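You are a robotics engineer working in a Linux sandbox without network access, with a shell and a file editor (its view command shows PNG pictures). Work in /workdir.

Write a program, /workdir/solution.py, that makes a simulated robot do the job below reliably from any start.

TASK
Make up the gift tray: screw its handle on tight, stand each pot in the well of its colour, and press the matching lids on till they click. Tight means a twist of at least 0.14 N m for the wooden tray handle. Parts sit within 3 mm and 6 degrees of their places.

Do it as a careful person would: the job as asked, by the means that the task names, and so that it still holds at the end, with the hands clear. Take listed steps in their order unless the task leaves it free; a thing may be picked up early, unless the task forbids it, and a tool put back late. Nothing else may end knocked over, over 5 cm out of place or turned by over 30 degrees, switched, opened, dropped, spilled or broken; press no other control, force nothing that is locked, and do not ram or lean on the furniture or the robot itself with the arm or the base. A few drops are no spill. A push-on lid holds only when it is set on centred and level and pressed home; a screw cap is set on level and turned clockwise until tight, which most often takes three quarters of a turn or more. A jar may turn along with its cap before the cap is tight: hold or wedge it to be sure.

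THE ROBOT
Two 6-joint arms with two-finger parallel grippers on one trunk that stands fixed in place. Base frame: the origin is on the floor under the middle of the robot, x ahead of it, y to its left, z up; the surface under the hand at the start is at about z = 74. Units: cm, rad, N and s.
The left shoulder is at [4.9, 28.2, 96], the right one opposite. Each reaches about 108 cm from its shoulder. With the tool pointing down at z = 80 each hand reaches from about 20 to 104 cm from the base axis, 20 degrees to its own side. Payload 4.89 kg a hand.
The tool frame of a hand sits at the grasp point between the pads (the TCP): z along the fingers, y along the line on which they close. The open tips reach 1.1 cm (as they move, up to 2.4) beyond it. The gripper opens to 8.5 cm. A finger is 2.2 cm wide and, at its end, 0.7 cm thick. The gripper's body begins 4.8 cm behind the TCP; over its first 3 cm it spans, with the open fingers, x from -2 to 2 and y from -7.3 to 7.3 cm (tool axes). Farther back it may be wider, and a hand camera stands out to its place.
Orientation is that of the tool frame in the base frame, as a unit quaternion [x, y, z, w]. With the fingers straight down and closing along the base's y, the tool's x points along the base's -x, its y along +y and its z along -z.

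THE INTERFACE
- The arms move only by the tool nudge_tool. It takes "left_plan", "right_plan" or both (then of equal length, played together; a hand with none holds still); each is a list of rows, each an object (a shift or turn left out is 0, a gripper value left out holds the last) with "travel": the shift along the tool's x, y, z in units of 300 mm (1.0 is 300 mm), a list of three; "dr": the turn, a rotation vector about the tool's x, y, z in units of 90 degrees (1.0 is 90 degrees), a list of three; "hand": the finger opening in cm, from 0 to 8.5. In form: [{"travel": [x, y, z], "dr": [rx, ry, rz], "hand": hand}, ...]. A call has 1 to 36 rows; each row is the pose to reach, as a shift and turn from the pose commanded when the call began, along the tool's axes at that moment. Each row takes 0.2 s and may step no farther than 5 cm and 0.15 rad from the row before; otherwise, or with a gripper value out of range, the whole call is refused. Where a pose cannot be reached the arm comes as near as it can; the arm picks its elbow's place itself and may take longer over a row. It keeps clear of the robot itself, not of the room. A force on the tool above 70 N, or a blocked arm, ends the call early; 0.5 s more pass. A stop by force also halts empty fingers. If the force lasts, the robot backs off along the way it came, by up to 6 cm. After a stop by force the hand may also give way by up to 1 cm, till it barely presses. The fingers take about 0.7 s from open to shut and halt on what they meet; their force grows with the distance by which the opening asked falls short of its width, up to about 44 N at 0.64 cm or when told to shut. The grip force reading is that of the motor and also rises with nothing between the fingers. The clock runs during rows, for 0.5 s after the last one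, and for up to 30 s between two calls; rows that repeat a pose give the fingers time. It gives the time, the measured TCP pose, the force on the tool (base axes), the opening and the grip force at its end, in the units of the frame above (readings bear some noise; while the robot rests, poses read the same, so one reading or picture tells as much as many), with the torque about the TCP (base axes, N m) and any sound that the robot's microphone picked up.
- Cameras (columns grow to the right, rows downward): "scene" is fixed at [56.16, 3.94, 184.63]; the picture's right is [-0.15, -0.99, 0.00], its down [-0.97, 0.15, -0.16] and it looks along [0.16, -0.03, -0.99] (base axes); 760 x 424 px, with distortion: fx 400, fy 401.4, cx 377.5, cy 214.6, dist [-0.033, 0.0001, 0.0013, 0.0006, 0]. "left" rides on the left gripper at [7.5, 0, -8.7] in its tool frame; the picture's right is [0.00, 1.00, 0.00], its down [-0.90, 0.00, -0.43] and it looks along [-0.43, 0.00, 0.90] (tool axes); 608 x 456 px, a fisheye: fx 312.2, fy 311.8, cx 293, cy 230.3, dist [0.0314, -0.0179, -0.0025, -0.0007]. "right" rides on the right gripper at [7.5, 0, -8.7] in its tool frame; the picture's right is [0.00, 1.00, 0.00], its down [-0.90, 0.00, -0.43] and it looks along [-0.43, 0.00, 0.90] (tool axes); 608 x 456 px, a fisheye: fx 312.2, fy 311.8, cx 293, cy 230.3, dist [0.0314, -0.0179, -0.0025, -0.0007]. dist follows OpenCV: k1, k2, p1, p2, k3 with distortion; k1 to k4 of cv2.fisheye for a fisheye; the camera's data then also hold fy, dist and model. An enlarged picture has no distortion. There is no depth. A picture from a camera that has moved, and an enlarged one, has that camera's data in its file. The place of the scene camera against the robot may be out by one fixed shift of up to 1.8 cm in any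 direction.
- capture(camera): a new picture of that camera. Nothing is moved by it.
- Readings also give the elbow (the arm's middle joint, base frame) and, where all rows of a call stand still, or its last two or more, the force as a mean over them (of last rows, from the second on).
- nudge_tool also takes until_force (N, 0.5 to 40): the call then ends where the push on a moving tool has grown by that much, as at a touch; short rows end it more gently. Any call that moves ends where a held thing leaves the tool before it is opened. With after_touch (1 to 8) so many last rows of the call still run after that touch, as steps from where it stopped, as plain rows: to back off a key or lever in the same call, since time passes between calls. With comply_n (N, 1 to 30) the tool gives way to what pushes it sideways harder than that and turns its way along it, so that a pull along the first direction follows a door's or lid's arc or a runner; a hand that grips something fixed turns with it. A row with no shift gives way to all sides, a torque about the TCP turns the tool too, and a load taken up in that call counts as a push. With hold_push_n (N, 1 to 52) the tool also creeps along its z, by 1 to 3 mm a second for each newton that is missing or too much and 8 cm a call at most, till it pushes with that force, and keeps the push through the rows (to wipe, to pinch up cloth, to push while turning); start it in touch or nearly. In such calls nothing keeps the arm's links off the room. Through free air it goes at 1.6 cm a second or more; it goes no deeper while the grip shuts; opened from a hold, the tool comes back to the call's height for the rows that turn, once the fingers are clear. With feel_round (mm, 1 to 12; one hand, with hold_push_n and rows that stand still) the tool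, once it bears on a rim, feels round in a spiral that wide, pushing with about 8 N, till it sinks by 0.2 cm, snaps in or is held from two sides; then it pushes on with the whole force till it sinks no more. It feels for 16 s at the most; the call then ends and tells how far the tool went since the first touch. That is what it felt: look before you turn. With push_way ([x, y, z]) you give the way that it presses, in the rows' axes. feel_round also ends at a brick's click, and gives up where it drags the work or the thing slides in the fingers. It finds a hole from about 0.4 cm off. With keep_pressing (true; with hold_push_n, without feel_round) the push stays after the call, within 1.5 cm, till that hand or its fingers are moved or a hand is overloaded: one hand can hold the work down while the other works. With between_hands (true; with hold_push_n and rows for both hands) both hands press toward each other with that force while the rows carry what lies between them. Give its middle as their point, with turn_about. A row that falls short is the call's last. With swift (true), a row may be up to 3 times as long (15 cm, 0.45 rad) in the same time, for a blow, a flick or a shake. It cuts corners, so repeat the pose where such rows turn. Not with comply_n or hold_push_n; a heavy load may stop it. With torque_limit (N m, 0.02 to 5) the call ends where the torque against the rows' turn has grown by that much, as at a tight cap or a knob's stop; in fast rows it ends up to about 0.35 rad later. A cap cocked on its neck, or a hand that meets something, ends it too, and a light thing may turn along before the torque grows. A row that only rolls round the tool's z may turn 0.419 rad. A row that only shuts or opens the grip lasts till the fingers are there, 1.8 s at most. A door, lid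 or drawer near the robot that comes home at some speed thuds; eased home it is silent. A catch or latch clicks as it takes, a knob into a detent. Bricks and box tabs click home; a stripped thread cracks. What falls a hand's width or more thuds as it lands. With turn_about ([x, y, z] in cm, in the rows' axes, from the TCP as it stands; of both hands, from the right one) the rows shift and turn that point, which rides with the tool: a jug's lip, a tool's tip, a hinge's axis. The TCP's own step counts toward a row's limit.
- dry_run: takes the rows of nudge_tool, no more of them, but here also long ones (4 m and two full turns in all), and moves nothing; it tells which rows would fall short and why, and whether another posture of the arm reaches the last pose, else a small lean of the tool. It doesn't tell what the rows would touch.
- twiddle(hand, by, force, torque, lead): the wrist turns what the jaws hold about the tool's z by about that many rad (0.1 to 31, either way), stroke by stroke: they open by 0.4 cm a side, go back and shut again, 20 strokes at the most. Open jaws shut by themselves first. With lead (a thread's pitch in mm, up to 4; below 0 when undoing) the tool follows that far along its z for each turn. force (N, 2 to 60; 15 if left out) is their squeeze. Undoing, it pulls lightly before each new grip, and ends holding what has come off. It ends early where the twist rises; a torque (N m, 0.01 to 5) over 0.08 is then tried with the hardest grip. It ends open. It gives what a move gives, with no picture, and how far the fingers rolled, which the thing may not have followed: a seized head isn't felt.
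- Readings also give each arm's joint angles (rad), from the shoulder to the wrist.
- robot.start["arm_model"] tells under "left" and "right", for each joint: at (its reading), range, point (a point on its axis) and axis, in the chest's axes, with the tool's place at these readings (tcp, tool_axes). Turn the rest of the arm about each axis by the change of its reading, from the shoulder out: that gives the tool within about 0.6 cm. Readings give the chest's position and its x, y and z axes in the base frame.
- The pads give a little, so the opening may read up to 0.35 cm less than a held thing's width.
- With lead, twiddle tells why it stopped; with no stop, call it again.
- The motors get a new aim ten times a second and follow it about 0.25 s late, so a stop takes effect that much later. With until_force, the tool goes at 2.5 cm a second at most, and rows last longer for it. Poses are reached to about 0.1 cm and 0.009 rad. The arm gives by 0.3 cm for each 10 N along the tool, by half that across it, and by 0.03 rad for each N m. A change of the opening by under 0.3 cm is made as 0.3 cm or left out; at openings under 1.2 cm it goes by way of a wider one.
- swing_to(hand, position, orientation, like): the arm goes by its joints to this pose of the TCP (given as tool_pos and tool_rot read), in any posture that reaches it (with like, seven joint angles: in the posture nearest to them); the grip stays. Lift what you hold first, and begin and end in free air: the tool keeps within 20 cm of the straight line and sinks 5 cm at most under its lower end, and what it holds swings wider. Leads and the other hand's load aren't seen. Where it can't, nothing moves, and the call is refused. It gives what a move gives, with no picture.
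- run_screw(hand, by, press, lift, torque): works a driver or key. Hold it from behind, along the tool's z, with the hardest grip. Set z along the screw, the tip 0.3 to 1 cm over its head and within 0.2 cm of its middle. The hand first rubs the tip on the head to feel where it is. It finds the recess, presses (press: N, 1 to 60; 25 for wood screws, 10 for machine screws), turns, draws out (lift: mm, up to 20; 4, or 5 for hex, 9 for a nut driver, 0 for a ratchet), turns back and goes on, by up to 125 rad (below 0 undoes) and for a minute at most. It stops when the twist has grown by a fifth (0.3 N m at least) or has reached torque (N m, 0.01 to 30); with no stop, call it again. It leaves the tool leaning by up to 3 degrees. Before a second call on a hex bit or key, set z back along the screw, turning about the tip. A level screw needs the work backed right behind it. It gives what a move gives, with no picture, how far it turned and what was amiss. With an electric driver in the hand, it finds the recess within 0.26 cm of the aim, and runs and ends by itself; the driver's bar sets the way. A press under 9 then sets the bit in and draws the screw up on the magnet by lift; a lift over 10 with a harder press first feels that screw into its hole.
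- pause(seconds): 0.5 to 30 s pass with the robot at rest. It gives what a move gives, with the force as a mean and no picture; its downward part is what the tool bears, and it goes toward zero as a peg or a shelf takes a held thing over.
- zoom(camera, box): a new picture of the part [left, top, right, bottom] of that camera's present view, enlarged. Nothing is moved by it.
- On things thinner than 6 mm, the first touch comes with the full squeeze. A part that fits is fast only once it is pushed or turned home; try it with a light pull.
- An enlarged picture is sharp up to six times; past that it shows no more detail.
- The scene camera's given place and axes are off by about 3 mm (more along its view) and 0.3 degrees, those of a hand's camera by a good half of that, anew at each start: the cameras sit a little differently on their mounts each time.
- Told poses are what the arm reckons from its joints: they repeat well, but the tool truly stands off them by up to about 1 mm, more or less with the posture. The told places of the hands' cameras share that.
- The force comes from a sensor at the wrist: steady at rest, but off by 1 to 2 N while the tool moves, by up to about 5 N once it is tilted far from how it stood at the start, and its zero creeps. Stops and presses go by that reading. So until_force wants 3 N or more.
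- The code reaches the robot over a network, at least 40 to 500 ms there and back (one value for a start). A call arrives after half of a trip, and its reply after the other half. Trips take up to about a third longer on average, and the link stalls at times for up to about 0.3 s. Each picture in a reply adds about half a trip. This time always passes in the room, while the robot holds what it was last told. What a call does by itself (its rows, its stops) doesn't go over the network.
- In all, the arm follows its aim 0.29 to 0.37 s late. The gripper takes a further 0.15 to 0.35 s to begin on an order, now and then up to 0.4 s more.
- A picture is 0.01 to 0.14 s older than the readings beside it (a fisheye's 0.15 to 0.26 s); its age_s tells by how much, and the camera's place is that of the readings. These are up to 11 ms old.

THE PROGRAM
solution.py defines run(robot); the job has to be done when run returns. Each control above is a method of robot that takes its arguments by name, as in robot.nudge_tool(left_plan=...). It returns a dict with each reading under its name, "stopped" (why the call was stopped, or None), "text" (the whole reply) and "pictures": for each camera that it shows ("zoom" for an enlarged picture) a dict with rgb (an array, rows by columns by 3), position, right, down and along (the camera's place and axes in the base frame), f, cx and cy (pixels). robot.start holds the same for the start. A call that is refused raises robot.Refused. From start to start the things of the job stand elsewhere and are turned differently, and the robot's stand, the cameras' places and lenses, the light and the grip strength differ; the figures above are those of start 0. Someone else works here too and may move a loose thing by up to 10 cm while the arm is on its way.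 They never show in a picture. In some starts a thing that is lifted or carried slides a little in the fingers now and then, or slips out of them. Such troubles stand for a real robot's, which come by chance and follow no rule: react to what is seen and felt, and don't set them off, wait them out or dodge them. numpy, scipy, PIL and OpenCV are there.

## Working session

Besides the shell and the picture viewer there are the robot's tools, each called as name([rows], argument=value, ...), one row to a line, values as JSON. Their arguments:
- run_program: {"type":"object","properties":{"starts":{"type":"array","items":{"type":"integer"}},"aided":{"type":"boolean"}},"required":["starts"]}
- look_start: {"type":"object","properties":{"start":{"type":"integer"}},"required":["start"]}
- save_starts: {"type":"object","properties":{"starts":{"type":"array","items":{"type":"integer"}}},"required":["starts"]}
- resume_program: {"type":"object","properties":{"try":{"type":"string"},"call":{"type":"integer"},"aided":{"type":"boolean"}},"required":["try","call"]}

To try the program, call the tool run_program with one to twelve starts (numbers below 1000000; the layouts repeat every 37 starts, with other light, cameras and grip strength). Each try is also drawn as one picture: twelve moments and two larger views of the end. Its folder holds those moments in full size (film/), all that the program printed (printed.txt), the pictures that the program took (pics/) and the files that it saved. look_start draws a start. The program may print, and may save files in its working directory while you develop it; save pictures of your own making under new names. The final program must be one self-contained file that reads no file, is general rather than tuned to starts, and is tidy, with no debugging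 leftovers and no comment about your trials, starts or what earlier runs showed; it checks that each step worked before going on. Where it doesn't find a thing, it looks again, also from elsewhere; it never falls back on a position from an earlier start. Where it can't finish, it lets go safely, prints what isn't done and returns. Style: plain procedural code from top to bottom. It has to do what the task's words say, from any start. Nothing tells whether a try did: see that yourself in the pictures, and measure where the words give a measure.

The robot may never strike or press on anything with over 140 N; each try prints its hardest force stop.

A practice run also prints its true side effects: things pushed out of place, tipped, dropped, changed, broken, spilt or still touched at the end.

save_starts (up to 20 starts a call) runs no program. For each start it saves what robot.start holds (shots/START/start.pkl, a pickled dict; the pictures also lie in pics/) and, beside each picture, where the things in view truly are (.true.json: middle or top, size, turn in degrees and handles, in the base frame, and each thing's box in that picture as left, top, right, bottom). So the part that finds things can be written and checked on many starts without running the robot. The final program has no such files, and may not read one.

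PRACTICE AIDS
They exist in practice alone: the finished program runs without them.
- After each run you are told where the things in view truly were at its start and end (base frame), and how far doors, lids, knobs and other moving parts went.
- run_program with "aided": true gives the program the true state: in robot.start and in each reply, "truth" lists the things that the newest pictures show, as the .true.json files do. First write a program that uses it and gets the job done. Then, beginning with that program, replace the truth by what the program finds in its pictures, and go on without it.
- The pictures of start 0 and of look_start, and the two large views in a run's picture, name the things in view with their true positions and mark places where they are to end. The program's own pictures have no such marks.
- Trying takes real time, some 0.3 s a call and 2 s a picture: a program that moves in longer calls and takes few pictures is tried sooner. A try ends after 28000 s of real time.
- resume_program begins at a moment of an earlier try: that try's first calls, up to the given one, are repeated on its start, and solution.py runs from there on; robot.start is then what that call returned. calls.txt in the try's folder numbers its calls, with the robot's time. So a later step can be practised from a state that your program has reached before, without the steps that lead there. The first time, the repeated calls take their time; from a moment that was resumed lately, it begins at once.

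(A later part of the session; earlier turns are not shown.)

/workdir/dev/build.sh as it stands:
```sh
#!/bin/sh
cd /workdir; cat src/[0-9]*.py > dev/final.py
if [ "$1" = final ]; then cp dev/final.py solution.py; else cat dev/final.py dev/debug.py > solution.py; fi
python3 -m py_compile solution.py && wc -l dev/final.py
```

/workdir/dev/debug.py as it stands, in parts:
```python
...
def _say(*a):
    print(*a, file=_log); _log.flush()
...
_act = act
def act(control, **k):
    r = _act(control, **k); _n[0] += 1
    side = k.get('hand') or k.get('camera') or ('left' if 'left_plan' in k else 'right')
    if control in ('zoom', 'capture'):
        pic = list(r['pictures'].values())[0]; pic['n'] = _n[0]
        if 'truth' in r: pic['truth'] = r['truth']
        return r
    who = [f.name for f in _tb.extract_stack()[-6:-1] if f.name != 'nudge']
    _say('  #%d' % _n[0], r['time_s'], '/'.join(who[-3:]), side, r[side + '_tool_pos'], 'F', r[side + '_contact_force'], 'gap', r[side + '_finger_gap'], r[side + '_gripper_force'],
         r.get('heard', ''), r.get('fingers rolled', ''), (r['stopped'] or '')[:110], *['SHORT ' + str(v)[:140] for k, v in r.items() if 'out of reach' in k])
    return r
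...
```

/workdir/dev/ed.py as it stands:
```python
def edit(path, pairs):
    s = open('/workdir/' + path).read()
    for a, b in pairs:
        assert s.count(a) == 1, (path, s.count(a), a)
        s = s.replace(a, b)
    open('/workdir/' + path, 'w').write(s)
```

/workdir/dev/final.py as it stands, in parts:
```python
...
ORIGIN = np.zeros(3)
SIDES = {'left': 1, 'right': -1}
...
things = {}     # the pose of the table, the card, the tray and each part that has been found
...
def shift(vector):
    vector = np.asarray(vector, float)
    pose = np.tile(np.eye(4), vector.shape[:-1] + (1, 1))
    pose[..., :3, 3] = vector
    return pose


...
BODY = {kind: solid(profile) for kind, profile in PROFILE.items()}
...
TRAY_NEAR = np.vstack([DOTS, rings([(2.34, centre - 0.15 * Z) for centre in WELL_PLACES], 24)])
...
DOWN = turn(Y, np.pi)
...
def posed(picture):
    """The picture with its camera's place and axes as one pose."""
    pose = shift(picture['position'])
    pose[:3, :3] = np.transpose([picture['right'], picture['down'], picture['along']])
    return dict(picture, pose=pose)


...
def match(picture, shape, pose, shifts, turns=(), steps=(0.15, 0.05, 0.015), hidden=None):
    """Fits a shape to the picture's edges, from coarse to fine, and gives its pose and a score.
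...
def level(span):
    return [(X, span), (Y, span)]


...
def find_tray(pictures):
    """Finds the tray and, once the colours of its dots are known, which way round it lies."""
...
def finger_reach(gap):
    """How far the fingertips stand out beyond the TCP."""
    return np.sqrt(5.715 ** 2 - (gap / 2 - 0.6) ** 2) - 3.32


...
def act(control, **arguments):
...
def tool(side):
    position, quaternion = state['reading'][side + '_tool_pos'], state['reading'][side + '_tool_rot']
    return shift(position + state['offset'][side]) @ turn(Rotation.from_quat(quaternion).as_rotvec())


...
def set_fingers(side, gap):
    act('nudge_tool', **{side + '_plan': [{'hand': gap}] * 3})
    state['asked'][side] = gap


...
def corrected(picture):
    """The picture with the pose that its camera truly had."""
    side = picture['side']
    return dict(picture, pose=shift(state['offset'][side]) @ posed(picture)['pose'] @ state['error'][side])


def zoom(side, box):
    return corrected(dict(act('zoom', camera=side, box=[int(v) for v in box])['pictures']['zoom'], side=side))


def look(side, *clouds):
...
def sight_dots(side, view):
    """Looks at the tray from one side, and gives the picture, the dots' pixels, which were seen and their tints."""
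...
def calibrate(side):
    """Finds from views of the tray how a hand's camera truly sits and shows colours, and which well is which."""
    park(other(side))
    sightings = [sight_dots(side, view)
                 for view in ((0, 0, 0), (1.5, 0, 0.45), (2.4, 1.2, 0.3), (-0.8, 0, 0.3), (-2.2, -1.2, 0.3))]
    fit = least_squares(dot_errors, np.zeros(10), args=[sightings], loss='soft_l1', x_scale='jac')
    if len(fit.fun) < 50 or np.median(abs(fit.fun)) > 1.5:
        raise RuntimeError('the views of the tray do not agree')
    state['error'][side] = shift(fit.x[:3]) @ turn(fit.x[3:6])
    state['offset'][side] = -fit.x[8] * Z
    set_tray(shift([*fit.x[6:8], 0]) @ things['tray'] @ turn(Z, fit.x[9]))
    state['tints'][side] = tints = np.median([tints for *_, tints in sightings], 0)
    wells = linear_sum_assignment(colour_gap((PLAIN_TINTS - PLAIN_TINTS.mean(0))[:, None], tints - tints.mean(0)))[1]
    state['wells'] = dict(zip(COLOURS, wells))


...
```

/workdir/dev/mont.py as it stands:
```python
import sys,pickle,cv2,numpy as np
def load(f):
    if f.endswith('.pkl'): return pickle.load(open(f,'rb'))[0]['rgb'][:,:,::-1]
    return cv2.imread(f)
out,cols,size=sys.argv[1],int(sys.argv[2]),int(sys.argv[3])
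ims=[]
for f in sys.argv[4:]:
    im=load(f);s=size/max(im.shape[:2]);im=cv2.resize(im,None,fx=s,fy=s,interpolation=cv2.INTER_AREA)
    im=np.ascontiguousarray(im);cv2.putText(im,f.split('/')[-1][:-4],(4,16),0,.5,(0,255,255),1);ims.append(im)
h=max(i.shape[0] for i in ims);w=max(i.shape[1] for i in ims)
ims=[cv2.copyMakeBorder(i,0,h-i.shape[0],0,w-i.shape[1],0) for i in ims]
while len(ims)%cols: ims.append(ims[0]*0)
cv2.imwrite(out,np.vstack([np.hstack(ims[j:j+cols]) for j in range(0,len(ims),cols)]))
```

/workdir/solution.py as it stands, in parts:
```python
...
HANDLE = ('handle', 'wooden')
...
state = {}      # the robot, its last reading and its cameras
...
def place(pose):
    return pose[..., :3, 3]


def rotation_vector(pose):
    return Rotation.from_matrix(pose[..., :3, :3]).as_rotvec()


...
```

View /workdir/ends_046_0.jpg

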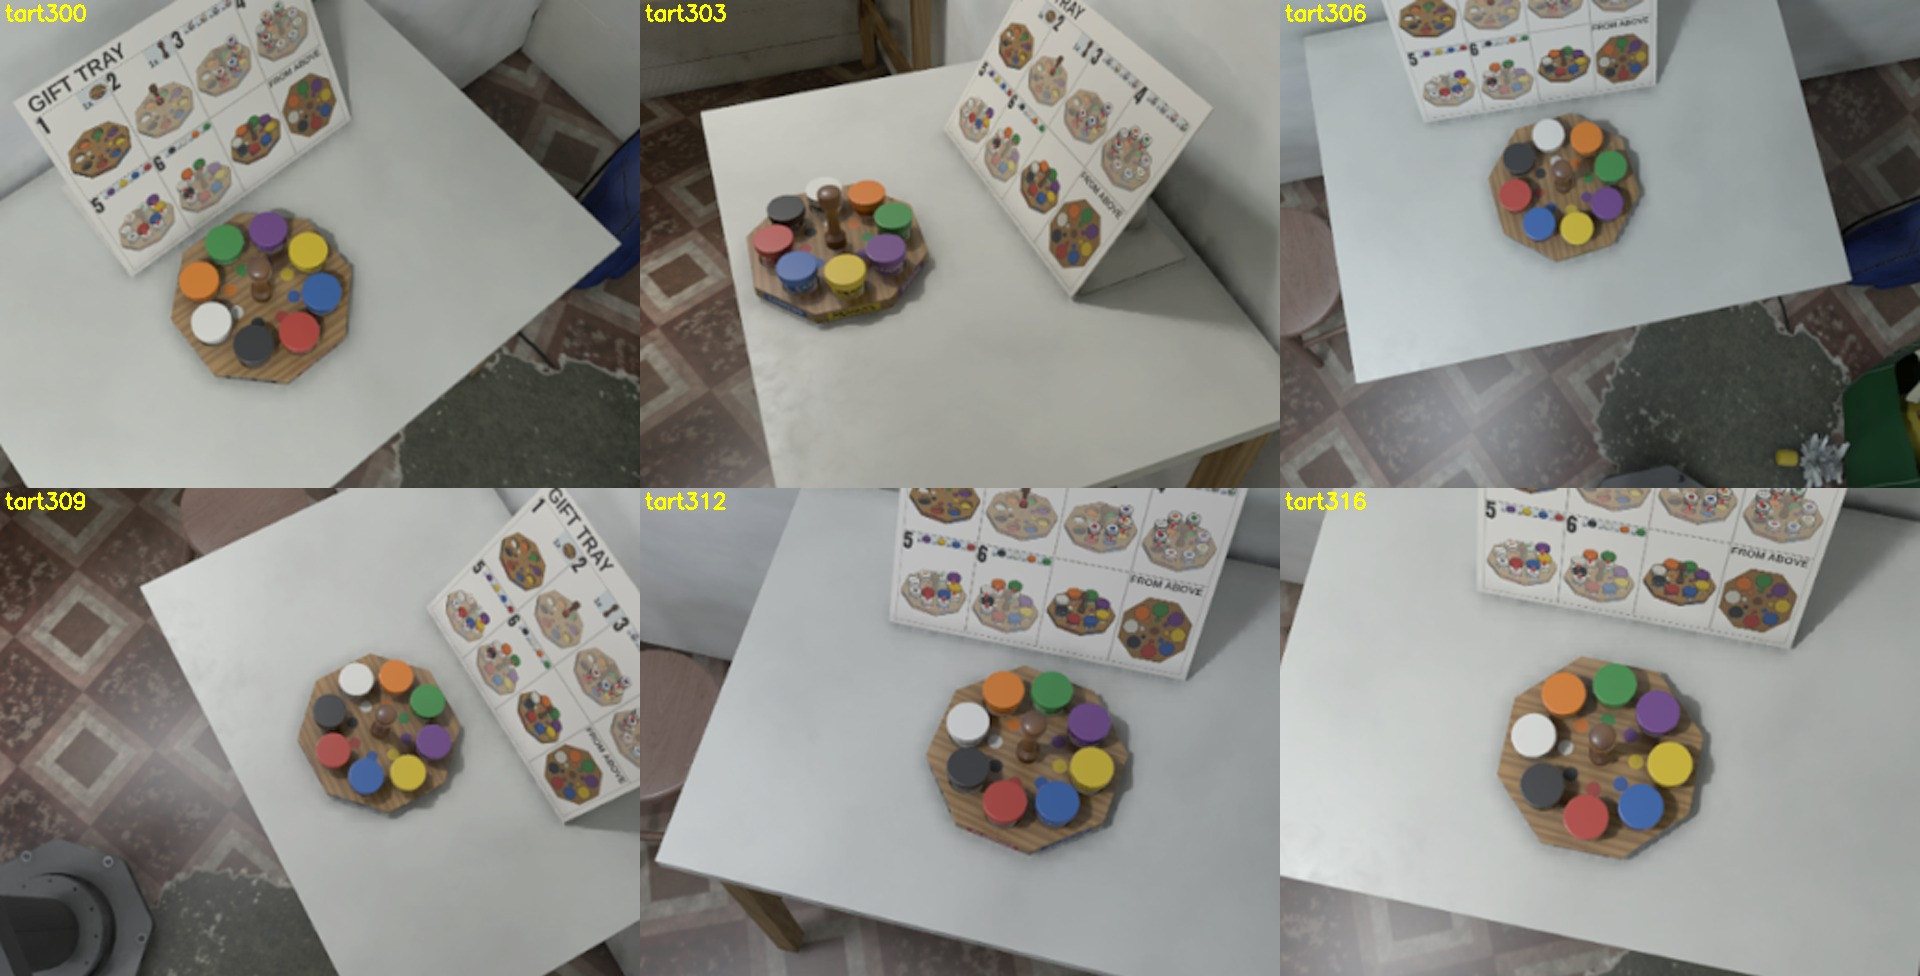

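View /workdir/ends_046_1.jpg

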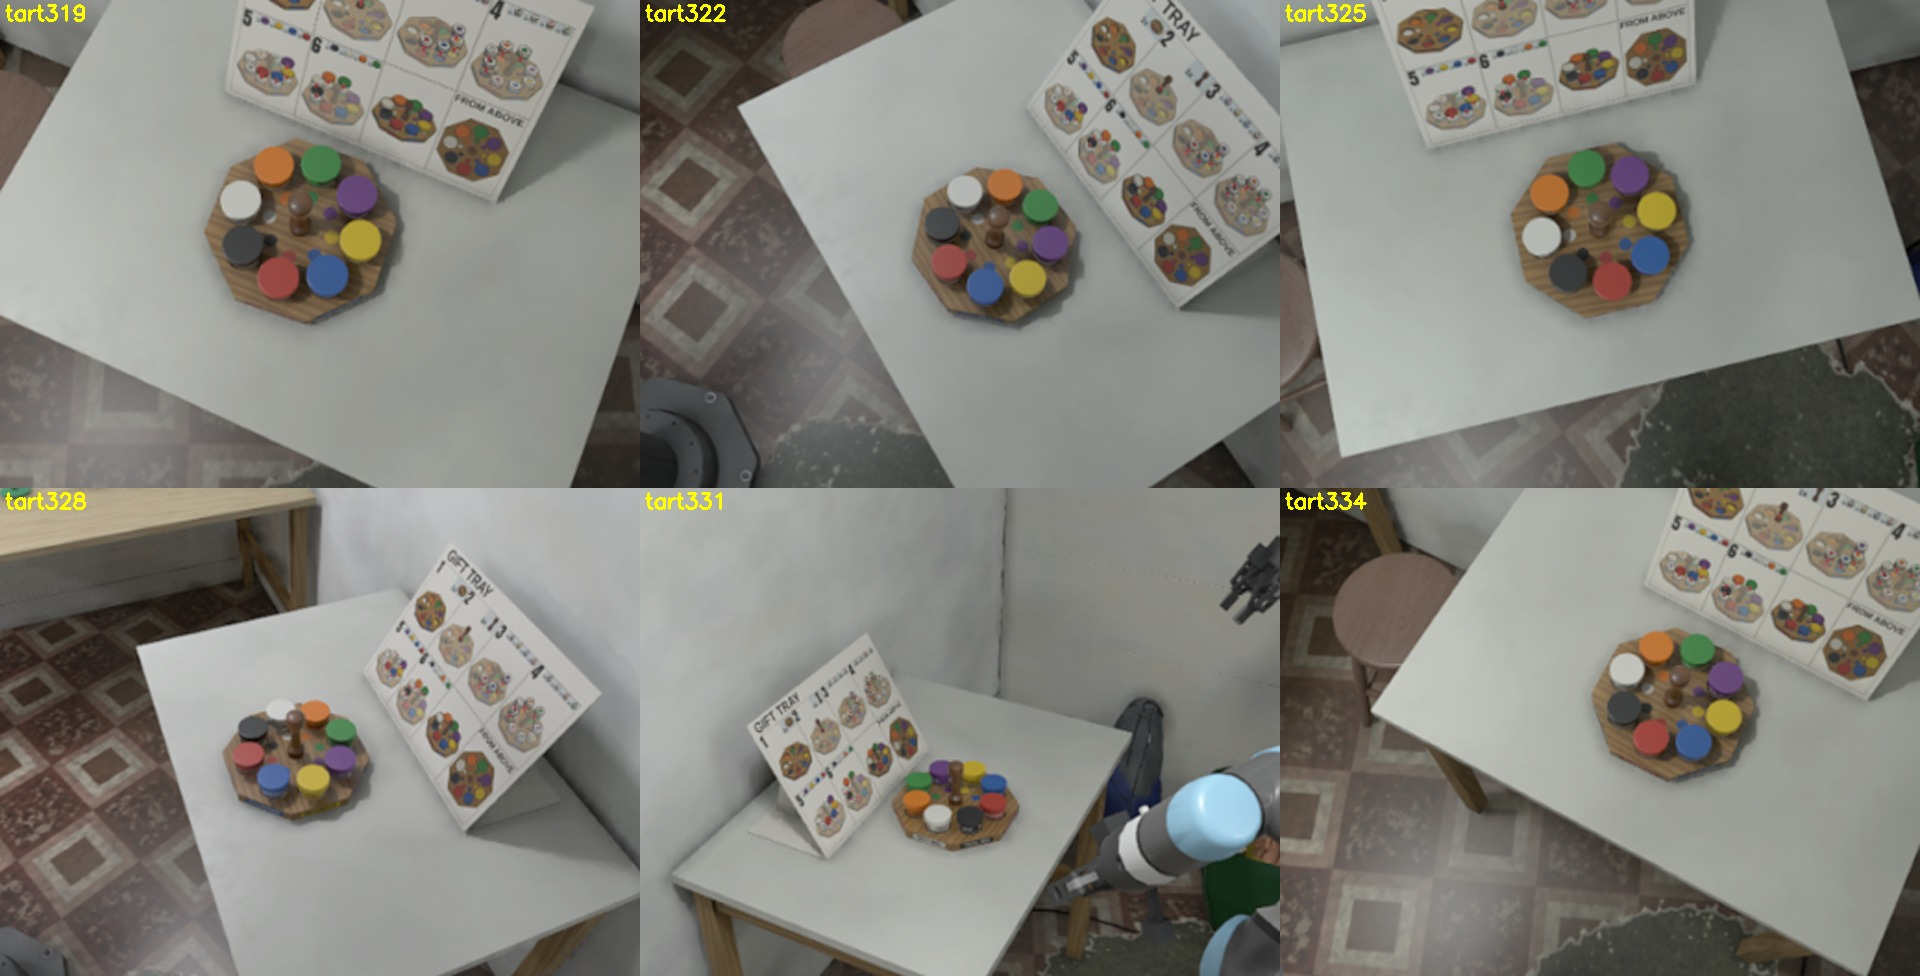

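```bash
cd /workdir; P=runs/046_start300/pics; python dev/mont.py tmp_a.jpg 4 480 $P/0{77,80,83,88,92,95}_zoom.png $P/1{00,06,11,18,24,29,35}_zoom.png $P/2{07,12,18}_zoom.png; sed -n 80,140p runs/046_start300/calls.txt | tr '\n' ';' | sed 's/nudge_tool/n/g'; for n in 092 095 100 106 111 118 124 129 135; do python -c "
import json; d=json.load(open('$P/${n}_zoom.json')); print('$n', d['position'], d['along'])"; done
```

```text
80 177.9 s n;81 178.8 s n;82 181.2 s n;83 182.3 s n;84 182.3 s zoom;85 185.6 s n;86 188.1 s n;87 189.2 s n;88 190.1 s n;89 190.2 s zoom;90 193.5 s n;91 194.4 s n;92 196.9 s n;93 198.0 s n;94 198.9 s n;95 199.0 s zoom;96 202.2 s n;97 204.8 s n;98 205.9 s n;99 206.8 s n;100 206.9 s zoom;101 210.2 s n;102 212.8 s n;103 213.9 s n;104 214.8 s n;105 214.9 s zoom;106 218.2 s n;107 220.8 s n;108 221.9 s n;109 222.8 s n;110 222.8 s zoom;111 226.0 s n;112 228.5 s n;113 231.2 s n;114 236.3 s n;115 241.4 s n;116 242.3 s n;117 243.2 s n;118 248.3 s n;119 249.7 s n;120 251.6 s n;121 252.7 s n;122 254.4 s n;123 255.3 s n;124 260.4 s n;125 261.3 s n;126 262.6 s n;127 267.7 s n;128 268.8 s n;129 268.8 s zoom;130 268.9 s zoom;131 271.2 s n;132 271.2 s zoom;133 271.4 s zoom;134 273.3 s n;135 273.3 s zoom;136 273.4 s zoom;137 278.6 s n;138 280.1 s n;139 282.0 s n;140 287.1 s n;092 [75.58, -32.54, 88.3] [0.0394, -0.1455, -0.9886]
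095 [30.73, 50.35, 114.79] [0.7321, -0.5041, -0.4582]
100 [83.34, -10.84, 88.15] [0.0756, 0.9839, -0.1619]
106 [82.93, -10.92, 88.27] [0.0753, 0.9839, -0.1624]
111 [82.92, -10.95, 88.12] [0.0766, 0.9849, -0.1557]
118 [82.72, -11.41, 88.46] [0.0847, 0.9831, -0.1628]
124 [82.04, -11.4, 88.41] [0.1464, 0.9757, -0.1628]
129 [81.96, -11.19, 88.53] [0.1468, 0.9757, -0.163]
135 [81.88, -11.28, 88.47] [0.1469, 0.9758, -0.1619]
```

View /workdir/tmp_a.jpg

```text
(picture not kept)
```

```bash
cd /workdir; python - <<'E'
import glob,json
for d in sorted(glob.glob('runs/046*')+glob.glob('runs/039*')+glob.glob('runs/037*')):
    n=0
    for f in sorted(glob.glob(d+'/pics/*_zoom.json')):
        j=json.load(open(f))
        if j['along'][2]>-0.36 and 85.5<j['position'][2]<93: n+=1
    print(d[5:],n,end='; ')
E
sh dev/build.sh; cat >> solution.py <<'E'

_fit_part2 = fit_part
def fit_part(part):
    if part != HANDLE:
        raise SystemExit
    _fit_part2(part)
_run2 = run
def run(robot):
    try: _run2(robot)
    except SystemExit: print('stopped after the handle'); _say(state['offset'], {k: (np.round(place(v), 3), np.round(rotation_vector(v), 4)) for k, v in state['error'].items()})
E
```

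```text
037_start100 2; 037_start101 2; 037_start30 8; 037_start31 2; 037_start32 1; 037_start33 2; 037_start34 2; 037_start35 2; 037_start36 1; 037_start65 2; 039_start137 3; 039_start205 2; 039_start207 2; 039_start208 2; 039_start210 2; 039_start224 2; 039_start229 2; 039_start233 2; 039_start237 2; 039_start241 2; 039_start249 2; 039_start68 2; 046_start300 13; 046_start303 2; 046_start306 2; 046_start309 1; 046_start312 2; 046_start316 4; 046_start319 2; 046_start322 2; 046_start325 3; 046_start328 2; 046_start331 2; 046_start334 2; 1419 dev/final.py
```

run_program(starts=[300], aided=true)

```text
start 300: the program ran to its end; ended at 354 s after 108 calls; force stops 0; side effects: none; picture: runs/047_start300/film.png
truly, at the start (base frame, cm): wooden gift tray middle [84.2, 1.6, 75.7], turned -90.0 degrees; red band pot middle [66.0, 28.9, 76.1], turned -150.0 degrees; blue band pot middle [67.1, 16.6, 76.1], turned 128.0 degrees; yellow band pot middle [92.6, 21.1, 76.1], turned -52.0 degrees; purple band pot middle [74.2, 36.1, 76.1], turned 18.0 degrees; green band pot middle [83.7, 19.7, 76.1], turned -117.0 degrees; orange band pot middle [102.6, 26.9, 76.1], turned -66.0 degrees; white band pot middle [92.9, 34.4, 76.1], turned 141.0 degrees; black band pot middle [71.1, -17.3, 76.1], turned 148.0 degrees; red pot lid middle [64.0, -30.6, 74.6], turned 139.0 degrees; blue pot lid middle [92.7, -20.8, 74.6], turned -170.0 degrees; yellow pot lid middle [80.9, -21.7, 74.6], turned 50.0 degrees; purple pot lid middle [85.2, -32.9, 74.6], turned 101.0 degrees; green pot lid middle [63.9, -6.2, 74.6], turned 110.0 degrees; orange pot lid middle [62.3, -17.0, 74.6], turned -105.0 degrees; white pot lid middle [97.7, -36.9, 74.6], turned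 86.0 degrees
truly, at the end (base frame, cm): wooden gift tray middle [84.2, 1.8, 75.7], turned -90.0 degrees; red band pot middle [66.0, 28.9, 76.1], turned -150.0 degrees; blue band pot middle [67.1, 16.6, 76.1], turned 128.0 degrees; yellow band pot middle [92.6, 21.1, 76.1], turned -52.0 degrees; purple band pot middle [74.2, 36.1, 76.1], turned 18.0 degrees; green band pot middle [83.7, 19.7, 76.1], turned -117.0 degrees; orange band pot middle [102.6, 26.9, 76.1], turned -66.0 degrees; white band pot middle [92.9, 34.4, 76.1], turned 141.0 degrees; black band pot middle [71.1, -17.3, 76.1], turned 148.0 degrees; red pot lid middle [64.0, -30.6, 74.6], turned 139.0 degrees; blue pot lid middle [92.7, -20.8, 74.6], turned -170.0 degrees; yellow pot lid middle [80.9, -21.7, 74.6], turned 50.0 degrees; purple pot lid middle [85.2, -32.9, 74.6], turned 101.0 degrees; green pot lid middle [63.9, -6.2, 74.6], turned 110.0 degrees; orange pot lid middle [62.3, -17.0, 74.6], turned -105.0 degrees; white pot lid middle [97.7, -36.9, 74.6], turned 86.0 degrees
stopped after the handle
```

```bash
cd /workdir; cp dev/final.py solution.py; sed -n '/FIND_CLOSELY/,$p' runs/047_start300/log.txt | grep -v "look_at" | cut -c1-215 | head -70; tail -1 runs/047_start300/log.txt; grep -c . runs/047_start300/log.txt; grep -n "set_down/lower" -A0 runs/037_start30/log.txt 2>/dev/null | head
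```

```text
FIND_CLOSELY ('handle', 'wooden') real 83
  #60 120.0 find_closely/inspect/set_fingers right [80.85, 1.2, 88.85] F [0.2, -0.2, -0.2] gap 8.52 0.1   
FOUND #69 handle score 0.53 [76.23, -35.59, 75.57] slant 89 [] 9s
FIT_PART ('handle', 'wooden') real 107
  plan ('handle', 'wooden') cost 1.0 right tilt -55
PICK_UP right ('handle', 'wooden') real 107
  #70 151.3 pick_up/travel/follow right [74.31, -31.77, 82.58] F [-0.8, 0.0, -0.2] gap 8.52 0.1   
  #71 153.8 pick_up/travel/follow right [74.97, -31.3, 82.55] F [0.5, -0.5, 0.4] gap 8.52 0.1   
  #72 154.7 pick_up/travel/follow right [75.02, -31.38, 82.43] F [-0.1, -0.6, 0.0] gap 8.52 0.0   
  #73 156.6 g/pick_up/set_fingers right [75.03, -31.37, 82.43] F [0.2, -0.4, 0.2] gap 4.8 0.1   
  match #74 see_part score 0.62 [77.65, -40.41, 75.37] z[-0.283, 0.959, 0.012] moved [0.02, -0.07, -0.14] 0.5s
  #75 158.0 g/pick_up/follow right [75.02, -31.37, 82.43] F [0.1, -0.7, 0.1] gap 4.8 0.1   
  #76 161.2 pick_up/lower/follow right [74.94, -31.42, 76.74] F [0.3, -0.3, 0.5] gap 4.8 0.0   
  match #77 see_part score 0.57 [77.66, -40.47, 75.38] z[-0.278, 0.96, 0.012] moved [0.01, -0.09, -0.12] 0.5s
  #78 164.2 g/pick_up/set_fingers right [74.94, -31.42, 76.73] F [0.2, -0.6, 0.1] gap 3.2 21.1   
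SET_DOWN right real 124
  #80 166.8 set_down/travel/follow right [74.94, -31.42, 81.39] F [-0.1, -0.6, -0.7] gap 3.2 21.3   
  #81 171.9 set_down/travel/follow right [85.86, -11.65, 87.1] F [-0.5, -0.4, -0.1] gap 3.2 21.2   
  #82 175.0 set_down/travel/follow right [84.21, 0.65, 89.26] F [-0.4, -0.9, -0.2] gap 3.2 21.5   
  match #83 see_load score 0.53 [84.41, 1.85, 79.89] z[-0.004, -0.004, 1.0] moved [0.1, 0.01, 0.02] 0.0s
  match #83 see_load score 0.55 [84.41, 1.83, 79.87] z[-0.004, -0.004, 1.0] moved [0.1, -0.0, 0.0] 0.0s
  match #83 see_load score 0.56 [84.4, 1.94, 79.86] z[-0.004, -0.004, 1.0] moved [0.09, 0.11, -0.01] 0.1s
  match #83 see_load score 0.56 [84.42, 2.19, 79.67] z[-0.004, -0.005, 1.0] moved [0.11, 0.36, -0.2] 1.6s
  match #83 see_tray score 0.64 [84.29, 1.79, 76.0] z[0.0, 0.0, 1.0] moved [-0.02, 0.06, 0.0] 0.1s
  #84 178.0 set_down/travel/follow right [84.11, 0.57, 89.24] F [-0.4, -1.0, -0.6] gap 3.2 21.3   
  #85 181.4 set_down/lower/follow right [84.02, 0.63, 85.77] F [0.1, -0.5, 0.2] gap 3.2 21.4   stopped in row 12 (right hand): the force on the tool changed by as much as was asked; the commanded pose now 
  match #86 see_load score 0.56 [84.25, 1.83, 76.42] z[-0.001, -0.003, 1.0] moved [-0.02, 0.02, 0.02] 0.0s
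  match #86 see_load score 0.55 [84.25, 1.81, 76.41] z[-0.001, -0.003, 1.0] moved [-0.02, 0.0, 0.01] 0.0s
  match #86 see_load score 0.52 [84.26, 2.02, 76.27] z[-0.001, -0.003, 1.0] moved [-0.01, 0.21, -0.13] 0.1s
  match #86 see_load score 0.53 [84.25, 1.99, 76.26] z[0.002, 0.019, 1.0] moved [-0.02, 0.19, -0.14] 1.5s
  #87 185.0 set_down/let_go/set_fingers right [84.07, 0.7, 85.78] F [-0.1, -0.3, -0.2] gap 4.84 0.1   
  #88 185.9 set_down/let_go/follow right [83.67, -2.56, 88.03] F [-0.3, -0.5, -0.5] gap 4.84 0.0   
CHECK_SEAT right ('handle', 'wooden') real 144
  match #89 check_seat score 0.56 [84.18, 1.88, 76.35] z[0.0, 0.0, 1.0] moved [-0.11, 0.08, 0.35] 0.1s
SCREW_TIGHT real 145
  #90 188.0 g/screw_tight/set_fingers right [83.69, -2.54, 88.07] F [0.0, -0.2, -0.5] gap 0.0 17.7   
  #91 189.9 screw_tight/travel/follow right [79.9, -8.94, 83.55] F [0.5, 0.4, -0.1] gap 0.0 18.1   
  #92 193.3 screw_tight/lower/follow right [79.94, -8.86, 78.59] F [0.2, -0.2, 1.2] gap 0.0 17.7   stopped in row 9 (right hand): the force on the tool changed by as much as was asked; the commanded pose now l
  #93 195.2 g/screw_tight/press right [79.93, -8.87, 78.58] F [-4.9, -0.3, 19.6] gap 0.0 12.3   
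  #94 197.1 g/screw_tight/set_fingers left [39.91, 44.0, 112.31] F [-0.2, 0.5, 0.6] gap 5.44 0.0   
  #95 202.4 screw_tight/travel/follow left [78.79, 6.85, 92.74] F [-0.5, 0.6, -0.1] gap 5.44 0.2   
  #96 204.6 screw_tight/travel/follow left [84.32, 1.77, 90.32] F [-0.2, 0.2, -0.3] gap 5.44 0.0   
  match #97 see_tray score 0.60 [84.27, 1.78, 76.0] z[0.0, 0.0, 1.0] moved [-0.02, -0.01, 0.0] 0.2s
  #98 206.7 g/screw_tight/follow left [84.37, 1.8, 90.23] F [0.7, 0.3, 0.2] gap 5.44 0.0   
  #99 209.3 screw_tight/lower/follow left [84.2, 1.72, 85.74] F [-0.9, -0.1, 0.2] gap 5.44 0.1   
  #100 261.4 fit_part/g/screw_tight left [84.28, 1.84, 85.72] F [0.1, 0.1, -0.8] gap 4.72 0.1  12.008 
  #101 315.0 fit_part/g/screw_tight left [84.22, 1.83, 85.51] F [0.3, 0.3, 0.1] gap 4.72 0.1  12.008 
  #102 330.5 fit_part/g/screw_tight left [84.25, 1.78, 85.54] F [-0.7, 0.5, -0.1] gap 4.72 0.2  0.663 the twist at the wrist rose to the torque asked for
  #103 343.9 fit_part/g/screw_tight left [84.23, 1.88, 85.6] F [-0.2, 0.9, 0.1] gap 4.72 0.1  0.0 the twist at the wrist rose to the torque asked for
  #104 345.6 g/screw_tight/set_fingers left [84.22, 1.83, 85.59] F [0.1, 0.4, -0.3] gap 5.44 0.0   
  #105 346.7 g/screw_tight/follow left [84.19, 1.85, 90.54] F [-0.4, 0.8, -0.8] gap 5.44 0.1   
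  #106 351.8 park/travel/follow left [40.16, 44.08, 112.43] F [0.2, 1.1, 0.6] gap 5.44 0.2   
  #107 352.7 park/travel/follow left [40.05, 44.07, 112.28] F [0.0, 0.3, 1.2] gap 5.44 0.0   
  #108 353.8 g/screw_tight/follow right [79.9, -8.81, 82.48] F [0.7, -0.2, -0.4] gap 0.0 17.8   
{'left': array([-0.       , -0.       , -0.2780216]), 'right': array([0.        , 0.        , 0.04274075])} {'left': (array([ 0.031,  0.044, -0.169]), array([ 0.0032,  0.0056, -0.0107])), 'right': (array([-0.034,  0
{'left': array([-0.       , -0.       , -0.2780216]), 'right': array([0.        , 0.        , 0.04274075])} {'left': (array([ 0.031,  0.044, -0.169]), array([ 0.0032,  0.0056, -0.0107])), 'right': (array([-0.034,  0.191, -0.32 ]), array([ 0.0021,  0.0015, -0.0013]))}
142
```

```bash
cd /workdir; cat > dev/h300.py <<'E'
import sys,json,glob,cv2,numpy as np
sys.path.insert(0,'/workdir/dev'); import final as F; from final import *
run=sys.argv[1]; P='/workdir/runs/%s/pics/'%run
Z_=sorted(glob.glob(P+'*_zoom.png'))
def pic(f,side):
    return dict(json.load(open(f[:-4]+'.json')),rgb=cv2.imread(f)[:,:,::-1].copy(),side=side)
state.update(tints={},hints={},offset={s:ORIGIN for s in SIDES},error={s:np.eye(4) for s in SIDES},random=np.random.default_rng(0))
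pics=[corrected(pic(f,'left' if k<6 else 'right')) for k,f in enumerate(Z_[:12])]
find_tray(pics); it=iter(Z_[12:])
F.park=lambda s:0; F.look_at=lambda side,*a: corrected(pic(next(it),side))
for s in SIDES:
    calibrate(s); print(s,np.round(state['offset'][s],2),np.round(place(state['error'][s]),3),np.round(rotation_vector(state['error'][s]),4),np.round(place(things['tray']),2))
mount={}
for s in SIDES:
    j=posed(json.load(open(P+'000_%s.json'%s)))
    mount[s]=shift([7.5,0,-8.7]); mount[s][:3,:3]=(DOWN@np.eye(4))[:3,:3].T@j['pose'][:3,:3]
tray0=things['tray']
for f in Z_[22:]:
    p=pic(f,'right')
    if not(p['along'][2]>-0.36 and 85.5<p['position'][2]<93): continue
    T=shift(state['offset']['right'])@posed(p)['pose']@np.linalg.inv(mount['right']); c=corrected(p)
    tray,ts=match(c,TRAY_NEAR,tray0,level(0.9),[(Z,0.08)])
    knob=place(T@shift((finger_reach(3.2)-0.85)*Z)); pose=shift(knob-8.55*Z)
    x,y,z=T[:3,:3].T
    a,sa=match(c,BODY['handle'],pose,[(x,0.05),(y,0.2)],steps=(0.05,0.015))
    b,sb=match(c,BODY['handle'],pose,[(x,1),(y,.2),(z,1)],[(y,0.2)])
    ahead=np.cross(Z,y)
    d=lambda q:'ahead %.2f aside %.2f up %.2f'%((place(q)-place(tray))@ahead,(place(q)-place(tray))@y,q[2,3]-76)
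    print(f[-12:-9],'tray',np.round(place(tray)[:2],2),'%.2f'%ts,'| nominal',d(a),'%.2f'%sa,'| free',d(b),'%.2f'%sb,'tilt %.3f'%(b[:3,2]@ahead))
E
python dev/h300.py 046_start300; python dev/h300.py 047_start300; python dev/h300.py 037_start30
```

```text
left [-0.   -0.   -0.25] [-0.004  0.027 -0.115] [ 0.0043  0.0051 -0.0026] [84.26  1.69 76.  ]
right [-0.   -0.   -0.04] [ 0.226  0.181 -0.407] [-0.0002 -0.0178  0.0317] [84.28  1.72 76.  ]
100 tray [83.91  1.64] 0.31 | nominal ahead -0.11 aside -0.40 up 3.86 0.46 | free ahead -0.40 aside -0.46 up 3.53 0.54 tilt -0.116
106 tray [83.93  1.63] 0.31 | nominal ahead 0.01 aside 0.03 up 3.96 0.49 | free ahead -0.07 aside -0.02 up 3.87 0.57 tilt -0.051
111 tray [83.86  1.6 ] 0.31 | nominal ahead -0.05 aside -0.16 up 3.98 0.47 | free ahead -0.44 aside -0.16 up 3.72 0.60 tilt 0.030
118 tray [83.95  1.53] 0.32 | nominal ahead 0.39 aside 0.01 up 4.19 0.47 | free ahead 0.02 aside 0.01 up 3.96 0.57 tilt 0.022
124 tray [83.89  1.6 ] 0.33 | nominal ahead 0.53 aside -0.13 up 4.12 0.43 | free ahead 0.25 aside -0.17 up 4.00 0.58 tilt 0.000
129 tray [83.86  1.62] 0.32 | nominal ahead 0.32 aside -0.05 up 4.28 0.44 | free ahead 0.04 aside -0.10 up 4.11 0.54 tilt 0.005
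135 tray [83.88  1.63] 0.33 | nominal ahead 0.43 aside -0.04 up 4.24 0.45 | free ahead 0.08 aside -0.03 up 3.83 0.54 tilt -0.131
207 tray [84.23  2.09] 0.30 | nominal ahead -0.56 aside -0.18 up 3.82 0.58 | free ahead -0.64 aside -0.18 up 3.79 0.60 tilt 0.005
212 tray [84.26  2.05] 0.28 | nominal ahead -0.04 aside 0.02 up 3.87 0.59 | free ahead -0.18 aside 0.02 up 3.80 0.60 tilt 0.006
218 tray [84.19  2.  ] 0.28 | nominal ahead -0.01 aside 0.00 up 3.80 0.58 | free ahead -0.14 aside 0.00 up 3.76 0.60 tilt 0.019
223 tray [84.23  2.07] 0.29 | nominal ahead 0.02 aside -0.14 up 3.82 0.62 | free ahead 0.02 aside -0.14 up 3.82 0.61 tilt -0.005
227 tray [84.26  2.  ] 0.29 | nominal ahead 0.08 aside 0.16 up 3.82 0.58 | free ahead 0.13 aside 0.16 up 3.83 0.58 tilt -0.008
234 tray [84.24  2.12] 0.24 | nominal ahead 3.20 aside -0.36 up 2.47 0.14 | free ahead 1.69 aside -0.28 up 1.54 0.17 tilt 0.145
left [-0.   -0.   -0.28] [ 0.031  0.044 -0.169] [ 0.0032  0.0056 -0.0107] [84.27  1.7  76.  ]
right [0.   0.   0.04] [-0.034  0.191 -0.32 ] [ 0.0021  0.0015 -0.0013] [84.3   1.73 76.  ]
105 tray [84.29  1.79] 0.38 | nominal ahead -0.04 aside -0.15 up 3.89 0.54 | free ahead 0.05 aside -0.10 up 3.90 0.55 tilt -0.058
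112 tray [84.17  1.76] 0.39 | nominal ahead 3.12 aside 0.11 up 2.76 0.17 | free ahead 2.95 aside -0.24 up 1.96 0.15 tilt -0.104
left [-0.  -0.  -0.1] [ 0.04  -0.01  -0.267] [-0.002   0.0033 -0.0016] [81.61 -2.53 76.  ]
right [0.   0.   0.11] [-0.042  0.037 -0.241] [ 0.0043 -0.0027  0.0061] [81.64 -2.42 76.  ]
103 tray [81.66 -2.38] 0.37 | nominal ahead 0.14 aside 0.10 up 3.89 0.37 | free ahead -0.19 aside 0.06 up 3.91 0.45 tilt -0.008
107 tray [81.73 -2.48] 0.35 | nominal ahead 0.14 aside -0.01 up 3.92 0.44 | free ahead 0.24 aside -0.06 up 3.98 0.46 tilt -0.120
112 tray [81.67 -2.43] 0.36 | nominal ahead 0.09 aside -0.00 up 3.81 0.42 | free ahead -0.02 aside -0.04 up 3.87 0.50 tilt -0.075
117 tray [81.63 -2.42] 0.37 | nominal ahead 0.07 aside 0.05 up 3.81 0.42 | free ahead -0.01 aside -0.00 up 3.83 0.46 tilt -0.072
122 tray [81.66 -2.42] 0.37 | nominal ahead 0.01 aside -0.04 up 3.97 0.42 | free ahead 0.02 aside -0.09 up 3.90 0.52 tilt -0.077
128 tray [81.64 -2.4 ] 0.37 | nominal ahead -0.00 aside -0.05 up 3.82 0.43 | free ahead 0.02 aside -0.06 up 3.76 0.52 tilt -0.072
136 tray [81.59 -2.43] 0.36 | nominal ahead 0.04 aside 0.05 up 3.89 0.42 | free ahead -0.00 aside 0.02 up 3.83 0.47 tilt -0.056
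143 tray [81.81 -2.48] 0.31 | nominal ahead 3.31 aside -0.31 up 2.83 0.11 | free ahead 1.73 aside -0.21 up 1.73 0.16 tilt 0.202
```

```bash
cd /workdir; cat > dev/calres.py <<'E'
import sys,json,glob,cv2,re,numpy as np
sys.path.insert(0,'/workdir/dev'); import final as F; from final import *
from multiprocessing import Pool
def pic(f,side):
    return dict(json.load(open(f[:-4]+'.json')),rgb=cv2.imread(f)[:,:,::-1].copy(),side=side,file=f)
def one(run):
    Z_=sorted(glob.glob(run+'/pics/*_zoom.png')); out=[]
    things.clear(); state.update(tints={},hints={},offset={s:ORIGIN for s in SIDES},error={s:np.eye(4) for s in SIDES})
    find_tray([corrected(pic(f,'left' if k<6 else 'right')) for k,f in enumerate(Z_[:12])]); it=iter(Z_[12:])
    F.park=lambda s:0; F.look_at=lambda side,*a: corrected(pic(next(it),side))
    calls=[l.split() for l in open(run+'/calls.txt') if l[0].isdigit()]; zs=[k for k,c in enumerate(calls) if c[3]=='zoom'][12:]
    for n,s in enumerate(SIDES):
        S=[sight_dots(s,(0,0,0)) for _ in range(5)]
        fit=least_squares(dot_errors,np.zeros(10),args=[S],loss='soft_l1',x_scale='jac')
        res=np.split(fit.fun[6:],np.cumsum([2*sum(x[2]) for x in S])[:-1])
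        dts=['%.1f'%(float(calls[k-1][1])-float(calls[k-2][1])) for k in zs[5*n:5*n+5]]
        lat=np.mean([float(calls[k][1])-float(calls[k-1][1]) for k in zs[:10]])
        out.append('%s %s rot %s med %.2f rms %s last call %s lat %.2f age %s'%(run.split('/')[-1],s[0],np.round(fit.x[3:6]*1000).astype(int),np.median(abs(fit.fun)),np.round([np.sqrt(np.mean(r**2)) for r in res],1),' '.join(dts),lat,S[0][0].get('age_s')))
    return out
if __name__=='__main__':
    runs=[r for a in sys.argv[1:] for r in sorted(glob.glob('/workdir/runs/%s*'%a))]
    for o in Pool(6).map(one,runs): print('\n'.join(o))
E
OMP_NUM_THREADS=1 python dev/calres.py 046 047 039; cat runs/046_start300/pics/062_zoom.json | tr -d ' \n' | cut -c1-600
```

```text
046_start300 l rot [ 4  5 -3] med 0.46 rms [0.6 0.7 0.9 0.5 0.7] last call 1.2 4.0 2.9 1.9 3.9 lat 0.05 age 0.203
046_start300 r rot [  0 -18  32] med 0.85 rms [0.7 2.3 1.2 1.  0.6] last call 0.9 4.0 3.0 1.9 3.7 lat 0.05 age 0.23
046_start303 l rot [5 1 0] med 0.57 rms [1.6 0.6 0.5 2.9 0.4] last call 0.9 1.0 0.9 2.0 3.8 lat 0.06 age 0.222
046_start303 r rot [ 0 -3  0] med 0.62 rms [0.5 0.8 1.3 0.9 1.9] last call 0.9 4.0 3.1 2.0 3.8 lat 0.06 age 0.242
046_start306 l rot [ 1  1 -1] med 0.49 rms [0.4 0.5 0.8 0.9 0.8] last call 1.0 4.0 3.0 1.9 1.0 lat 0.07 age 0.179
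046_start306 r rot [2 0 0] med 0.91 rms [0.6 1.  1.2 3.2 1.5] last call 1.1 4.0 3.0 1.9 0.9 lat 0.07 age 0.181
046_start309 l rot [ 1 -3  8] med 0.58 rms [0.6 0.8 0.3 0.6 0.9] last call 1.2 4.3 1.1 2.3 4.2 lat 0.37 age 0.234
046_start309 r rot [-1  0  0] med 0.31 rms [0.4 0.2 0.5 0.4 0.4] last call 1.2 4.3 3.3 2.1 4.1 lat 0.37 age 0.173
046_start312 l rot [ 1  1 -2] med 0.63 rms [0.4 0.9 1.4 0.7 1.3] last call 1.0 3.5 0.9 0.9 3.8 lat 0.12 age 0.237
046_start312 r rot [1 0 0] med 0.40 rms [0.5 1.6 1.3 0.4 0.3] last call 0.9 3.9 0.9 1.9 3.7 lat 0.12 age 0.256
046_start316 l rot [-1  1  1] med 0.49 rms [0.6 2.1 0.4 0.8 0.7] last call 1.5 4.2 3.2 2.1 4.0 lat 0.21 age 0.237
046_start316 r rot [0 0 0] med 0.34 rms [0.6 0.5 0.5 0.7 0.3] last call 1.1 1.1 1.1 2.0 4.1 lat 0.21 age 0.239
046_start319 l rot [-1  2 -1] med 0.51 rms [0.6 0.6 0.6 0.5 0.5] last call 2.0 4.2 3.2 2.1 3.9 lat 0.21 age 0.223
046_start319 r rot [ 5  2 -2] med 0.37 rms [0.4 0.3 0.6 0.6 1. ] last call 1.7 4.1 3.2 2.1 4.0 lat 0.21 age 0.219
046_start322 l rot [ 0 -1  1] med 0.28 rms [0.4 0.4 0.3 0.5 0.4] last call 1.8 4.3 1.2 2.1 4.1 lat 0.32 age 0.203
046_start322 r rot [ 1 -1  0] med 0.23 rms [0.2 0.3 0.4 0.4 0.5] last call 1.1 4.4 3.3 2.1 4.1 lat 0.32 age 0.194
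046_start325 l rot [ 0 -3  2] med 0.50 rms [0.5 0.4 0.6 0.9 1.1] last call 1.1 4.2 1.2 2.1 4.1 lat 0.23 age 0.258
046_start325 r rot [-1 -1  5] med 0.47 rms [0.6 0.4 0.5 0.7 0.8] last call 1.4 4.3 1.1 2.2 4.1 lat 0.23 age 0.215
046_start328 l rot [ 3 -1 -1] med 0.57 rms [0.6 0.6 0.9 0.8 0.6] last call 1.2 4.0 0.9 1.9 3.8 lat 0.12 age 0.246
046_start328 r rot [2 0 1] med 0.67 rms [0.7 0.7 1.  1.3 0.7] last call 1.0 4.0 0.9 1.9 3.9 lat 0.12 age 0.212
046_start331 l rot [-2  4 -5] med 0.43 rms [0.4 0.5 0.7 0.8 0.7] last call 1.2 4.1 1.0 2.0 3.9 lat 0.15 age 0.185
046_start331 r rot [1 0 0] med 0.88 rms [1.2 3.7 1.7 0.8 0.2] last call 1.0 4.0 3.1 2.0 3.9 lat 0.15 age 0.211
046_start334 l rot [-1 -1 -3] med 0.45 rms [0.5 0.4 0.6 0.7 0.6] last call 10.1 4.4 3.4 2.3 4.3 lat 0.37 age 0.185
046_start334 r rot [ 2  5 -2] med 0.34 rms [0.3 0.4 0.6 0.3 0.4] last call 1.4 4.5 3.4 2.2 4.2 lat 0.37 age 0.223
047_start300 l rot [  3   6 -11] med 0.70 rms [2.2 0.7 1.2 0.9 1.2] last call 0.9 3.5 2.9 1.9 3.7 lat 0.05 age 0.183
047_start300 r rot [ 2  1 -1] med 0.71 rms [0.4 1.2 0.8 1.9 0.9] last call 0.8 3.9 3.0 2.0 3.7 lat 0.05 age 0.247
039_start137 l rot [ 6 -2  1] med 0.46 rms [0.5 0.4 0.4 1.1 1. ] last call 2.1 3.9 3.5 2.3 4.3 lat 0.45 age 0.185
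039_start137 r rot [ 0  0 -1] med 0.32 rms [0.4 0.4 0.3 0.5 0.4] last call 1.3 4.4 3.4 2.2 4.2 lat 0.45 age 0.186
039_start205 l rot [ 2  1 -3] med 0.68 rms [0.8 1.6 0.5 1.4 1.2] last call 1.7 4.1 3.2 2.1 4.0 lat 0.21 age 0.242
039_start205 r rot [1 1 1] med 0.35 rms [0.7 0.3 0.5 0.9 0.3] last call 1.1 4.2 3.2 2.1 4.0 lat 0.21 age 0.227
039_start207 l rot [1 0 0] med 0.49 rms [0.5 0.7 1.1 0.9 0.6] last call 1.0 4.0 2.9 1.9 3.7 lat 0.11 age 0.178
039_start207 r rot [ 2 -2 10] med 0.55 rms [0.6 1.1 1.1 0.7 0.7] last call 1.5 3.9 2.9 2.0 3.7 lat 0.11 age 0.174
039_start208 l rot [-3 -2 -2] med 0.47 rms [0.8 0.8 0.5 0.8 0.3] last call 1.1 4.3 3.2 2.1 4.0 lat 0.21 age 0.202
039_start208 r rot [9 0 1] med 0.34 rms [1.2 0.5 0.6 1.3 0.5] last call 1.9 4.2 3.2 2.1 4.0 lat 0.21 age 0.237
039_start210 l rot [1 2 1] med 0.81 rms [0.5 0.9 1.6 0.9 1.1] last call 1.1 1.0 3.0 1.9 3.8 lat 0.15 age 0.172
039_start210 r rot [ 2  4 -6] med 0.22 rms [0.3 0.2 0.3 0.3 0.3] last call 1.5 4.0 3.9 1.9 3.8 lat 0.15 age 0.189
039_start224 l rot [ 1  1 -6] med 0.53 rms [1.5 0.6 0.5 0.7 0.6] last call 1.1 3.9 0.9 0.9 3.7 lat 0.07 age 0.231
039_start224 r rot [2 2 1] med 0.96 rms [2.3 1.3 1.3 1.4 0.9] last call 1.2 3.9 2.9 1.9 3.7 lat 0.07 age 0.242
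039_start229 l rot [-2  6 -1] med 0.90 rms [0.9 1.  1.2 1.8 0.7] last call 1.3 3.9 2.9 2.1 3.7 lat 0.17 age 0.244
039_start229 r rot [-2 -1  3] med 0.98 rms [1.8 3.  1.2 0.4 1.4] last call 4.6 4.1 3.0 1.9 3.7 lat 0.17 age 0.255
039_start233 l rot [  0   5 -10] med 0.55 rms [0.6 0.4 0.6 2.  0.9] last call 1.2 1.0 3.0 2.0 3.8 lat 0.15 age 0.259
039_start233 r rot [-1 -4  5] med 0.52 rms [0.8 0.9 0.9 0.5 0.4] last call 1.2 1.0 3.0 2.0 3.8 lat 0.15 age 0.195
039_start237 l rot [1 0 1] med 0.66 rms [1.2 0.8 0.5 1.9 0.5] last call 1.1 4.9 3.0 1.9 3.7 lat 0.09 age 0.249
039_start237 r rot [ 1 -2  1] med 0.55 rms [2.1 1.3 0.7 0.6 0.4] last call 0.9 1.0 2.9 0.9 1.0 lat 0.09 age 0.188
039_start241 l rot [3 1 5] med 0.58 rms [0.5 0.5 0.7 0.8 1. ] last call 0.8 3.9 2.9 1.8 3.6 lat 0.09 age 0.219
039_start241 r rot [-2 -2 -2] med 0.99 rms [1.  0.4 1.  4.7 2.1] last call 0.8 0.8 2.9 1.8 3.6 lat 0.09 age 0.227
039_start249 l rot [-2  1 -5] med 0.57 rms [0.5 1.1 0.8 0.7 0.7] last call 0.9 3.9 2.9 1.8 0.9 lat 0.06 age 0.19
039_start249 r rot [7 0 8] med 0.75 rms [1.3 2.6 2.1 0.6 0.6] last call 2.1 3.6 2.9 1.9 3.7 lat 0.06 age 0.243
039_start68 l rot [ 5  6 -5] med 0.74 rms [1.1 1.2 1.2 0.7 0.8] last call 1.4 3.5 2.9 1.9 3.7 lat 0.07 age 0.229
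039_start68 r rot [ 0 -3  5] med 0.59 rms [0.3 0.8 1.2 1.  1.9] last call 1.4 3.9 2.9 1.9 3.7 lat 0.07 age 0.223
{"position":[77.89,-6.97,95.4],"right":[-0.8204,-0.3698,-0.4361],"down":[-0.5485,0.7246,0.4173],"along":[0.1616,0.5815,-0.7973],"f":635.6,"cx":282.8,"cy":517.8,"age_s":0.243}
```

```bash
cd /workdir; python - <<'E'
import sys; sys.path.insert(0,'dev')
from ed import edit
edit('src/4_look.py',[("""def zoom(side, box):
""","""def zoom(side, box):
    \"\"\"An enlarged picture. It is older than the camera's told place, so the arm first has to come to rest.\"\"\"
    act('pause', seconds=0.5)
"""),
("""    if len(fit.fun) < 50 or np.median(abs(fit.fun)) > 1.5:""","""    if len(fit.fun) < 50 or np.median(abs(fit.fun)) > 1.5 or abs(fit.fun[:6]).max() > 5:""")])
edit('dev/debug.py',[("""    r = _act(control, **k); _n[0] += 1
""","""    old = {s: tool(s) for s in SIDES}
    r = _act(control, **k); _n[0] += 1
    if control == 'pause':
        _say('  pause #%d' % _n[0], *['%s %.2f cm %.3f rad F %s' % (s[0], np.linalg.norm(place(tool(s)) - place(old[s])), np.linalg.norm(rotation_vector(np.linalg.inv(old[s]) @ tool(s))), r[s + '_contact_force']) for s in SIDES], r.get('heard', ''))
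        return r
""")])
E
sed -i "s/float(calls\[k-1\]\[1\])-float(calls\[k-2\]\[1\])/float(calls[k-2][1])-float(calls[k-3][1])/" dev/calres.py
sh dev/build.sh; awk 'length>120' dev/final.py; cat > dev/upto_handle.py <<'E'

_fit_part2 = fit_part
def fit_part(part):
    if part != HANDLE:
        raise SystemExit
    _fit_part2(part)
_run2 = run
def run(robot):
    try: _run2(robot)
    except SystemExit: print('stopped after the handle')
E
cat dev/upto_handle.py >> solution.py
```

```text
1421 dev/final.py
```

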